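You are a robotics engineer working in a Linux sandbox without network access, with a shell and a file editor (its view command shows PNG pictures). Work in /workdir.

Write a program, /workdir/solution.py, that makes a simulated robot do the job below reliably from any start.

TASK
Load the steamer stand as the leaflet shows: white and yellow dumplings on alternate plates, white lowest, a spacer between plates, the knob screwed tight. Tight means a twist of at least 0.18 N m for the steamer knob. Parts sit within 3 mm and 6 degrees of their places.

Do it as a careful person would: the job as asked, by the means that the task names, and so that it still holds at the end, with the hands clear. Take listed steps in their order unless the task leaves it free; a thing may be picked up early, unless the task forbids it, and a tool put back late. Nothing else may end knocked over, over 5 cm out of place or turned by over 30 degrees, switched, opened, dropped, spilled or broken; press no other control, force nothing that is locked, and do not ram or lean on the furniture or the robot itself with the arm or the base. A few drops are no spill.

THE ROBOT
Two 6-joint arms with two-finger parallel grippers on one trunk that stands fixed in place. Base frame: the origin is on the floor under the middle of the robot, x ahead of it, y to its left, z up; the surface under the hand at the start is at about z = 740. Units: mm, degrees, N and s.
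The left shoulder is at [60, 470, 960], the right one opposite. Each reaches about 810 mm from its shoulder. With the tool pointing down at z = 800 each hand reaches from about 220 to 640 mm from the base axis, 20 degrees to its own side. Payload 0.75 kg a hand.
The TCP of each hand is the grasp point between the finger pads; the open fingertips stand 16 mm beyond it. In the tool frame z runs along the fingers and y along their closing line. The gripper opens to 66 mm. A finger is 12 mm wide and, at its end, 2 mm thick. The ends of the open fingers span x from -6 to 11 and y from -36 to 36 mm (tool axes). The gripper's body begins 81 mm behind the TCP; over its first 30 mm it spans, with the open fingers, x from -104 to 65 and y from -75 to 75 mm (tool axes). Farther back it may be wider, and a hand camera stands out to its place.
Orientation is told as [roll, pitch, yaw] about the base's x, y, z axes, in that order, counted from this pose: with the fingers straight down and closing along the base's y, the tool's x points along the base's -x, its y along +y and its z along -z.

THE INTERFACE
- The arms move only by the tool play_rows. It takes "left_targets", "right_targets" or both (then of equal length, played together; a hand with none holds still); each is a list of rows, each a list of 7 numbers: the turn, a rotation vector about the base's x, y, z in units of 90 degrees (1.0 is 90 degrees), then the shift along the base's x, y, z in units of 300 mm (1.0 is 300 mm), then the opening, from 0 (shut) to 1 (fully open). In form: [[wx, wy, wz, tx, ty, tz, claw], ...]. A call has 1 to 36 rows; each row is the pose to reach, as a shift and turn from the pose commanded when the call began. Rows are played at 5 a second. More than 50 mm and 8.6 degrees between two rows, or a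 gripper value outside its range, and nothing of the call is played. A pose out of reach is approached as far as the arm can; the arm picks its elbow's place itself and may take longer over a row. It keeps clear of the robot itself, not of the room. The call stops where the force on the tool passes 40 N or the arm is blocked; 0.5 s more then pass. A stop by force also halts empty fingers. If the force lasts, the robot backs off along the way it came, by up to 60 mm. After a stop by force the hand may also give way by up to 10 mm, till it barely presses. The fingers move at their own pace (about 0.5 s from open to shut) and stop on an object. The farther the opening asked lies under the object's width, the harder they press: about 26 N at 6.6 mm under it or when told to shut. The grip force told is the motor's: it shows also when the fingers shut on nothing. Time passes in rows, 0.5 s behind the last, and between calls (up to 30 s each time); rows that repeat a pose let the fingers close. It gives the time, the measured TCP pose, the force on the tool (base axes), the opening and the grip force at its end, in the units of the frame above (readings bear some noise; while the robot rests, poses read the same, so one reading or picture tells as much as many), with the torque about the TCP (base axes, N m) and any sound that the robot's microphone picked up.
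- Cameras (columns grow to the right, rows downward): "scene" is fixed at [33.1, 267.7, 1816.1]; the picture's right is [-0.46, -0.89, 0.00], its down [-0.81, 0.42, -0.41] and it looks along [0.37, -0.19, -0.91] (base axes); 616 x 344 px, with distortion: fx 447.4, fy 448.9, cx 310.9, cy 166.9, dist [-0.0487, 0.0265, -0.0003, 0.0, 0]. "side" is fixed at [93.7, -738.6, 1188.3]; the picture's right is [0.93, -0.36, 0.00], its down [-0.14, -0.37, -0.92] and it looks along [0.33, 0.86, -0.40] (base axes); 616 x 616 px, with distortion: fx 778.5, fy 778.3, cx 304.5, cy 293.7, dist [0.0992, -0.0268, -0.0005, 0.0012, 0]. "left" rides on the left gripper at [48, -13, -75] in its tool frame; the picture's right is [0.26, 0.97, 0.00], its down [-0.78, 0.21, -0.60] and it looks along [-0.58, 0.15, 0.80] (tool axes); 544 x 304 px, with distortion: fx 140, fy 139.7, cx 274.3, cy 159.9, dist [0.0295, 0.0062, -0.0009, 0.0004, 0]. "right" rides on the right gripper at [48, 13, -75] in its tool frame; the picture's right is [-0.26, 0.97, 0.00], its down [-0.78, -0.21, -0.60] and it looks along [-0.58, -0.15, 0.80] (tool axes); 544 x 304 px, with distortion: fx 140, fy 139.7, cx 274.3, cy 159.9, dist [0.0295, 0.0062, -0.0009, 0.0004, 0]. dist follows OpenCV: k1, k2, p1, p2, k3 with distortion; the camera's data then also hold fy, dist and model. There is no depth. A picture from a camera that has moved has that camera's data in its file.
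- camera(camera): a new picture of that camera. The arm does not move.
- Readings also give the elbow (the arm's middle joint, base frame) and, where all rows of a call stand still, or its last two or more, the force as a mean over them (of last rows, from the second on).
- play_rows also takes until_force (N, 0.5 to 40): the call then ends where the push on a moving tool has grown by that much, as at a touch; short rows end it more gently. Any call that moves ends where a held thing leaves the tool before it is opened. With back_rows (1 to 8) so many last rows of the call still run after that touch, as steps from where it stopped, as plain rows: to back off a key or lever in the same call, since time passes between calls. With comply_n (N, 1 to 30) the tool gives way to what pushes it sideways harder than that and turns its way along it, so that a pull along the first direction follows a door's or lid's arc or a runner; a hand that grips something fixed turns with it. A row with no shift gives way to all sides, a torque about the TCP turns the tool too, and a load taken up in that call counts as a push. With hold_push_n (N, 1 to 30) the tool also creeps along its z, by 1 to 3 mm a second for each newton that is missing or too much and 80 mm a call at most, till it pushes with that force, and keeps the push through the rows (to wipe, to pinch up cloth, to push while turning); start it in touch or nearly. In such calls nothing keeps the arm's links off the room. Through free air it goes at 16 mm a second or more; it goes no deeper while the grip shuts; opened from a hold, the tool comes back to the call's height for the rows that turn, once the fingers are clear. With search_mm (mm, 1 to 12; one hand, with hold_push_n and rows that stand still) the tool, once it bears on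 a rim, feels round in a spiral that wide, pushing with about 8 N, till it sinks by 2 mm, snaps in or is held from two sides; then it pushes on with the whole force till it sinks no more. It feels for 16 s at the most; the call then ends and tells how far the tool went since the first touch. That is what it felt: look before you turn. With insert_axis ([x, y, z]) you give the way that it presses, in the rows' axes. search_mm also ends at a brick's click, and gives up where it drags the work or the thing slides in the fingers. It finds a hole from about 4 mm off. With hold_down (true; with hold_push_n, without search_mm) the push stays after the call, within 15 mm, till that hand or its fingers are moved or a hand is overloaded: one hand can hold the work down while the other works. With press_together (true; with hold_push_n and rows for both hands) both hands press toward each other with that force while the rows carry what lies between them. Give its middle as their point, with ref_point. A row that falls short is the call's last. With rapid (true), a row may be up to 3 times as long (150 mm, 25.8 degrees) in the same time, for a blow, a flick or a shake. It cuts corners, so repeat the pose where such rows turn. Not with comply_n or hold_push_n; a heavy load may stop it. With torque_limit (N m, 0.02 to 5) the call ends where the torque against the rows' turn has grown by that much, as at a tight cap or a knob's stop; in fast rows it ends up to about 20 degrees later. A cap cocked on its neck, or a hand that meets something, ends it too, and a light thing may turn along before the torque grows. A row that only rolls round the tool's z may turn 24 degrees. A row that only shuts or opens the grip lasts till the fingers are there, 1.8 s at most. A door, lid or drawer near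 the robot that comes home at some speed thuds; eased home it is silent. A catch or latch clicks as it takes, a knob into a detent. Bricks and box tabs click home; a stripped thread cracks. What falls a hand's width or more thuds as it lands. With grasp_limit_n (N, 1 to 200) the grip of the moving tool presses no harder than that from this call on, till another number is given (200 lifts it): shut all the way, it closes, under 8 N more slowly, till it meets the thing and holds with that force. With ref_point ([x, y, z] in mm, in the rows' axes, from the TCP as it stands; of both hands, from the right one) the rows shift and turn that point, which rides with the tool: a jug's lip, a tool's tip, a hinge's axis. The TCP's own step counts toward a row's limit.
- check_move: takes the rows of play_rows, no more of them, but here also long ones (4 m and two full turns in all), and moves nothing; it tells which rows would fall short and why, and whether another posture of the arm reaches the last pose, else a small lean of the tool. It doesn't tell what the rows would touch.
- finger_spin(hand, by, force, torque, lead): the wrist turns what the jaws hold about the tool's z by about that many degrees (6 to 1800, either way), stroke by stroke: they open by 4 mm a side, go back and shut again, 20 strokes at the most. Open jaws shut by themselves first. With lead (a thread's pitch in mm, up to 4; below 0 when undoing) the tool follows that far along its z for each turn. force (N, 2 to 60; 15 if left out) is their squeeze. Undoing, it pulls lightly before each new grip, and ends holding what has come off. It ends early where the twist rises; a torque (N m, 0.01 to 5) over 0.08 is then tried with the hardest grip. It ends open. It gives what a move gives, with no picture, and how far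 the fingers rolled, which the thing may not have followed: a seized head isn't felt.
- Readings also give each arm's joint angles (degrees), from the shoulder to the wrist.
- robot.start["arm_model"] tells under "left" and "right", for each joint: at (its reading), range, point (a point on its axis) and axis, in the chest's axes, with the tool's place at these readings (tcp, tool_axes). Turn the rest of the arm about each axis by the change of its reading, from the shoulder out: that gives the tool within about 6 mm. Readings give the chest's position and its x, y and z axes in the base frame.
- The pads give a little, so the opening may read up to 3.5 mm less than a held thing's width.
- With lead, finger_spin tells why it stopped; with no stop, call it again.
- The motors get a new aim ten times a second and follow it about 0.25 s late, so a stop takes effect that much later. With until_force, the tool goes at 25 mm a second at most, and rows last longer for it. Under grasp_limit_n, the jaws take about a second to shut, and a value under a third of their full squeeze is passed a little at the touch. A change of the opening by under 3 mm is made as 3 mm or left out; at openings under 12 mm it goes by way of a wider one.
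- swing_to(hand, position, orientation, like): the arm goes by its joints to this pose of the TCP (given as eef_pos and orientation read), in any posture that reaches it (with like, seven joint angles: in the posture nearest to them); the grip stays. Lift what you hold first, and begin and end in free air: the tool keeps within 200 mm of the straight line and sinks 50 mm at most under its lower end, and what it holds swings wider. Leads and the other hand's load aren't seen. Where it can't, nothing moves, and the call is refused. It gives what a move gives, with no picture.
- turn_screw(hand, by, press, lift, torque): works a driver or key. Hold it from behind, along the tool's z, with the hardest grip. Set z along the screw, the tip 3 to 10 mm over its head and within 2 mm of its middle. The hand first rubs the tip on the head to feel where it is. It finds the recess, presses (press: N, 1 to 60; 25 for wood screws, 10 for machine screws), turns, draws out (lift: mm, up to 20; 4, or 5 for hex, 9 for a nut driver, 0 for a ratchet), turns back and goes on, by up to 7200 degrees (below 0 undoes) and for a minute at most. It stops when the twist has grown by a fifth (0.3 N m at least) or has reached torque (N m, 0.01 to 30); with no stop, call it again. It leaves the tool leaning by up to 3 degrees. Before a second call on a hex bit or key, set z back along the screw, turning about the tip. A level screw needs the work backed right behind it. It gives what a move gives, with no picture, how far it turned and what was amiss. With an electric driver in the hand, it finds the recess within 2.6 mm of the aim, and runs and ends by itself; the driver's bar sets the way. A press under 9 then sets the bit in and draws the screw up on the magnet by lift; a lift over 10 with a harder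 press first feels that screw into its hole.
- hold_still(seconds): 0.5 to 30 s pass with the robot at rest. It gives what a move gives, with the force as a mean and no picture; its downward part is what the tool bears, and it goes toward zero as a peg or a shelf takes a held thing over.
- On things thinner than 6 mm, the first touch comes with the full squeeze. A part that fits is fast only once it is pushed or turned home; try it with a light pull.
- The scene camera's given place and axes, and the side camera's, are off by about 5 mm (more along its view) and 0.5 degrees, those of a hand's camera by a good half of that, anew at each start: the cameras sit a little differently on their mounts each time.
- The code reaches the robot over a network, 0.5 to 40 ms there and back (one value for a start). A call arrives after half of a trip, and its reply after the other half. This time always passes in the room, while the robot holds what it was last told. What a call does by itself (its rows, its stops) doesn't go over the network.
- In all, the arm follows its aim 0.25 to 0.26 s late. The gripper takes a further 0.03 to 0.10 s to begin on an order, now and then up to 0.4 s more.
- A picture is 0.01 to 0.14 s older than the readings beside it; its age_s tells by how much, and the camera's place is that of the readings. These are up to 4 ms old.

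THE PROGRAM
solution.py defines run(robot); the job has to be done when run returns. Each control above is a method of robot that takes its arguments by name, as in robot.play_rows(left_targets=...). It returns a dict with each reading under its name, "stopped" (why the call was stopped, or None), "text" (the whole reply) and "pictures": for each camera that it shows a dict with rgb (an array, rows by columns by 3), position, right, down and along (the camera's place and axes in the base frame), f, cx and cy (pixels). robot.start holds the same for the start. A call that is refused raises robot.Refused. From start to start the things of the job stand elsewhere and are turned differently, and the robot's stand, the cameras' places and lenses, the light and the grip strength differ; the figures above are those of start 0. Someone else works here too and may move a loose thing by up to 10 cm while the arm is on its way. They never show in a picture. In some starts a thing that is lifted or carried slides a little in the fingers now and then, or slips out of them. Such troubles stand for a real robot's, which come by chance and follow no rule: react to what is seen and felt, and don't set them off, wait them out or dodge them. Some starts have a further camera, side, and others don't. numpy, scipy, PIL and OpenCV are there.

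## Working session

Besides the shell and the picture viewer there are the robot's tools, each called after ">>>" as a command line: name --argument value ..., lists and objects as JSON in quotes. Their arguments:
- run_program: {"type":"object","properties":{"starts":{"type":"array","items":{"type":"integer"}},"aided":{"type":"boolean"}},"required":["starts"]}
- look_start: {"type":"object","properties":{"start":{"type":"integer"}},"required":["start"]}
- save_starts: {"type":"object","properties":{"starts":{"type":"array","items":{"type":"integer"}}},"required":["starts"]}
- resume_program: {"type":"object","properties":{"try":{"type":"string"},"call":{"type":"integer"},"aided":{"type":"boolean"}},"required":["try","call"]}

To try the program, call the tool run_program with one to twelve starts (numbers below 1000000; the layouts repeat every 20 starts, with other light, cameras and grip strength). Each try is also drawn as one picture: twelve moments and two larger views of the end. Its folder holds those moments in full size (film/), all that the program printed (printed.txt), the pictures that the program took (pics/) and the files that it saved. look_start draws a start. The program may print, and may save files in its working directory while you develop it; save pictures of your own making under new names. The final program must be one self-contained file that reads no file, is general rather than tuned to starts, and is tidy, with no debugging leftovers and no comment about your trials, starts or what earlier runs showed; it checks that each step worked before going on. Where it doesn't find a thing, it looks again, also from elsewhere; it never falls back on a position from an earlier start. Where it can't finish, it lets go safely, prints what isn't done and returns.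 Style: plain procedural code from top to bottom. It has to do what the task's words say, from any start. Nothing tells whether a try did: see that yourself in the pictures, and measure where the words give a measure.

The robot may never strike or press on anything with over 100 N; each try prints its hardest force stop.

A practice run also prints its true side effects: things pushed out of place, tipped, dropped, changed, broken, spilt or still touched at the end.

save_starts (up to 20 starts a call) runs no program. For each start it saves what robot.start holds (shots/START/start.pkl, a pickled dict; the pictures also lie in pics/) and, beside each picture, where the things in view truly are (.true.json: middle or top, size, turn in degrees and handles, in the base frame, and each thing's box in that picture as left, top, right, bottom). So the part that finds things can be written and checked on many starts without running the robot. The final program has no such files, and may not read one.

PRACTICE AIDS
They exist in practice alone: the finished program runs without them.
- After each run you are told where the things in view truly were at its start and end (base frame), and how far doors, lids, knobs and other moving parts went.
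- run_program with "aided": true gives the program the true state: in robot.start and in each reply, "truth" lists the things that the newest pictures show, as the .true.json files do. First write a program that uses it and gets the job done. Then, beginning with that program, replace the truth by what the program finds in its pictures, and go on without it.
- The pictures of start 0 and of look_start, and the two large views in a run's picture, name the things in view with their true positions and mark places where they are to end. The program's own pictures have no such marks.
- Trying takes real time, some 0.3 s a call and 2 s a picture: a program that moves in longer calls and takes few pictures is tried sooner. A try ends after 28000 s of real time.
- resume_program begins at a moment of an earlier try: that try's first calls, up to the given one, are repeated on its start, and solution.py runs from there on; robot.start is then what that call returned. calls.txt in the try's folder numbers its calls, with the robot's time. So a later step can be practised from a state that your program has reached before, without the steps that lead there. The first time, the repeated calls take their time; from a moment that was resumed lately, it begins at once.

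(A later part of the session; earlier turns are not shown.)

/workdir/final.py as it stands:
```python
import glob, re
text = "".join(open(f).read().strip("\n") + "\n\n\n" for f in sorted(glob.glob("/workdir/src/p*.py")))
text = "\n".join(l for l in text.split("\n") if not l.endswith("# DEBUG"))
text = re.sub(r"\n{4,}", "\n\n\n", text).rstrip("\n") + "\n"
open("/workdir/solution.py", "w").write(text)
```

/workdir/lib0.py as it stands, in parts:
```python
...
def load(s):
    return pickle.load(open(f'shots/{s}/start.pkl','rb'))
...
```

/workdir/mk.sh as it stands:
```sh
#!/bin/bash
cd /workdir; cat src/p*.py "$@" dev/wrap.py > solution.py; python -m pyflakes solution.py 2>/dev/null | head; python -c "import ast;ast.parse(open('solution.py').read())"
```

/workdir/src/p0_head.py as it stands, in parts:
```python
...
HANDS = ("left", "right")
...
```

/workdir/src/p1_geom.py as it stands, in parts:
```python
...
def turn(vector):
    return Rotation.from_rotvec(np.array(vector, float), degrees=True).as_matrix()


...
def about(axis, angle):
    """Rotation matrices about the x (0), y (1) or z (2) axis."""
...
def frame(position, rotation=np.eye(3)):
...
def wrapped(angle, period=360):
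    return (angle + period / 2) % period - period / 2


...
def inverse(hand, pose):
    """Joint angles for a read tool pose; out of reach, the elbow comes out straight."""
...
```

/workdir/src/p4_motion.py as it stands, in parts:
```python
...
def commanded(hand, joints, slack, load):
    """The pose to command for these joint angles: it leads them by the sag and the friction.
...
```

View /workdir/runs/032_start77/film.png

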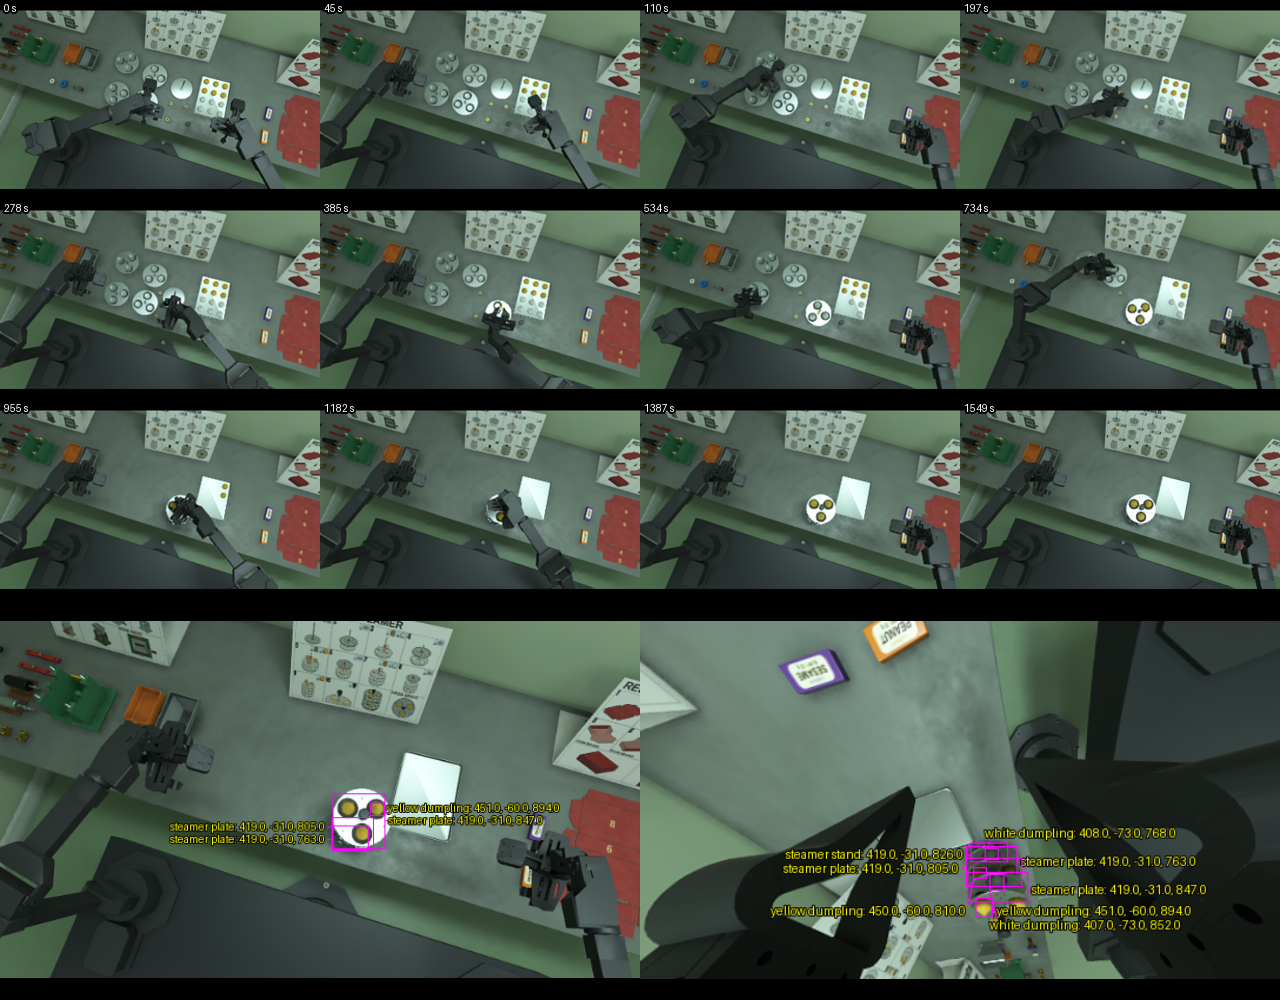

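```bash
cd /workdir && ls runs/032_start77/pics | grep png | tail -n 75 | tr '\n' ' '; echo; sed -n 735,856p runs/032_start77/calls.txt | awk '{printf "%s:%s:%s ", $1,$2,substr($4,1,1)}'; cat dev/res.py; cat runs/032_start77/pics/$(ls runs/032_start77/pics | grep json | tail -n 1)
```

```text
591_right.png 595_right.png 601_right.png 605_right.png 611_right.png 615_right.png 622_right.png 624_right.png 630_right.png 634_left.png 635_right.png 637_left.png 644_left.png 649_left.png 653_right.png 656_right.png 662_left.png 665_right.png 674_right.png 677_right.png 687_right.png 690_left.png 696_left.png 698_left.png 704_left.png 708_right.png 714_right.png 718_right.png 726_right.png 729_right.png 735_right.png 738_right.png 744_right.png 748_right.png 754_right.png 759_right.png 769_right.png 770_right.png 772_right.png 778_right.png 796_right.png 812_right.png 828_right.png 846_right.png 857_left.png 862_right.png 866_right.png 869_right.png 873_right.png 879_left.png 884_right.png 888_right.png 892_right.png 896_right.png 903_left.png 907_right.png 911_right.png 915_right.png 920_right.png 927_left.png 932_right.png 936_right.png 940_right.png 944_right.png 950_left.png 955_right.png 959_right.png 963_right.png 967_right.png 974_left.png 978_right.png 982_right.png 985_right.png 989_right.png 997_left.png 
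735:1099.2:p 736:1100.4:p 737:1102.1:p 738:1103.8:p 739:1105.6:p 740:1106.7:p 741:1107.8:p 742:1109.0:p 743:1111.3:p 744:1113.6:p 745:1113.7:c 746:1114.9:p 747:1116.0:p 748:1117.2:p 749:1118.3:p 750:1119.4:p 751:1120.7:p 752:1122.4:p 753:1124.2:p 754:1126.0:p 755:1127.2:p 756:1128.3:p 757:1129.5:p 758:1132.0:p 759:1134.3:p 760:1134.3:c 761:1135.6:p 762:1136.7:p 763:1137.8:p 764:1139.0:p 765:1140.1:p 766:1141.2:p 767:1142.4:p 768:1144.1:p 769:1145.8:p 770:1147.6:p 771:1148.7:p 772:1149.8:p 773:1151.0:p 774:1153.3:p 775:1155.6:p 776:1155.7:c 777:1156.9:p 778:1158.0:p 779:1159.2:p 780:1160.3:p 781:1161.5:p 782:1162.6:p 783:1163.7:p 784:1165.3:p 785:1166.4:p 786:1168.1:p 787:1169.9:p 788:1171.6:p 789:1172.8:p 790:1173.7:p 791:1174.8:p 792:1177.2:p 793:1179.6:p 794:1179.6:c 795:1180.8:p 796:1182.0:p 797:1183.1:p 798:1184.3:p 799:1185.4:p 800:1186.9:p 801:1190.9:p 802:1196.5:p 803:1197.6:p 804:1197.6:c 805:1198.8:p 806:1204.4:p 807:1210.2:p 808:1211.3:p 809:1211.3:c 810:1212.6:p 811:1214.8:p 812:1215.9:p 813:1215.9:c 814:1217.2:p 815:1220.9:p 816:1221.0:c 817:1222.8:p 818:1227.7:p 819:1228.8:p 820:1228.8:c 821:1230.1:p 822:1231.2:p 823:1232.4:p 824:1238.1:p 825:1243.7:p 826:1243.7:c 827:1249.3:p 828:1255.1:p 829:1256.2:p 830:1256.2:c 831:1257.7:p 832:1260.1:p 833:1261.4:p 834:1261.4:c 835:1262.9:p 836:1266.8:p 837:1268.2:p 838:1268.2:c 839:1270.1:p 840:1274.5:p 841:1275.6:p 842:1275.6:c 843:1276.9:p 844:1278.2:p 845:1279.3:p 846:1280.5:p 847:1285.4:p 848:1291.0:p 849:1291.0:c 850:1296.6:p 851:1302.3:p 852:1303.5:p 853:1303.5:c 854:1304.9:p 855:1307.3:p 856:1308.6:p """res.py run call body.py : build a solution that resumes with the logged state at a camera call"""
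import sys,pickle,base64,zlib,subprocess
run,c,body=sys.argv[1],int(sys.argv[2]),open(sys.argv[3]).read()
L=pickle.load(open(f'/workdir/runs/{run}/log.pkl','rb')); st=L[c][3]
if 'full' in st: full=st['full']
else:
    full={h:dict(st[h],mounts=[]) for h in ('left','right')}; full.update(parts=st['parts'],far=600,twists=[],screwed=0.)
    for h in ('left','right'):
        if full[h]['holds']: full[h]['holds']=min(full['parts'],key=lambda p:abs(p['pose']-full[h]['holds']['pose']).sum())
open('/tmp/x.py','w').write(f'''
import base64,zlib,pickle
def run(robot):
    STATE.clear(); STATE.update(pickle.loads(zlib.decompress(base64.b64decode({base64.b64encode(zlib.compress(pickle.dumps(full)))!r}))),robot=robot)
    body(robot)
'''+body)
subprocess.run(['/workdir/mk.sh','/tmp/x.py'])
{"position": [434.6, -48.4, 1039.5], "right": [-0.9515, -0.2955, 0.0853], "down": [-0.278, 0.945, 0.1725], "along": [-0.1316, 0.1404, -0.9813], "f": 140.0, "cx": 274.3, "cy": 159.9, "fy": 139.7, "dist": [0.0295, 0.0062, -0.0009, 0.0004, 0], "model": "radial", "age_s": 0.107}
```

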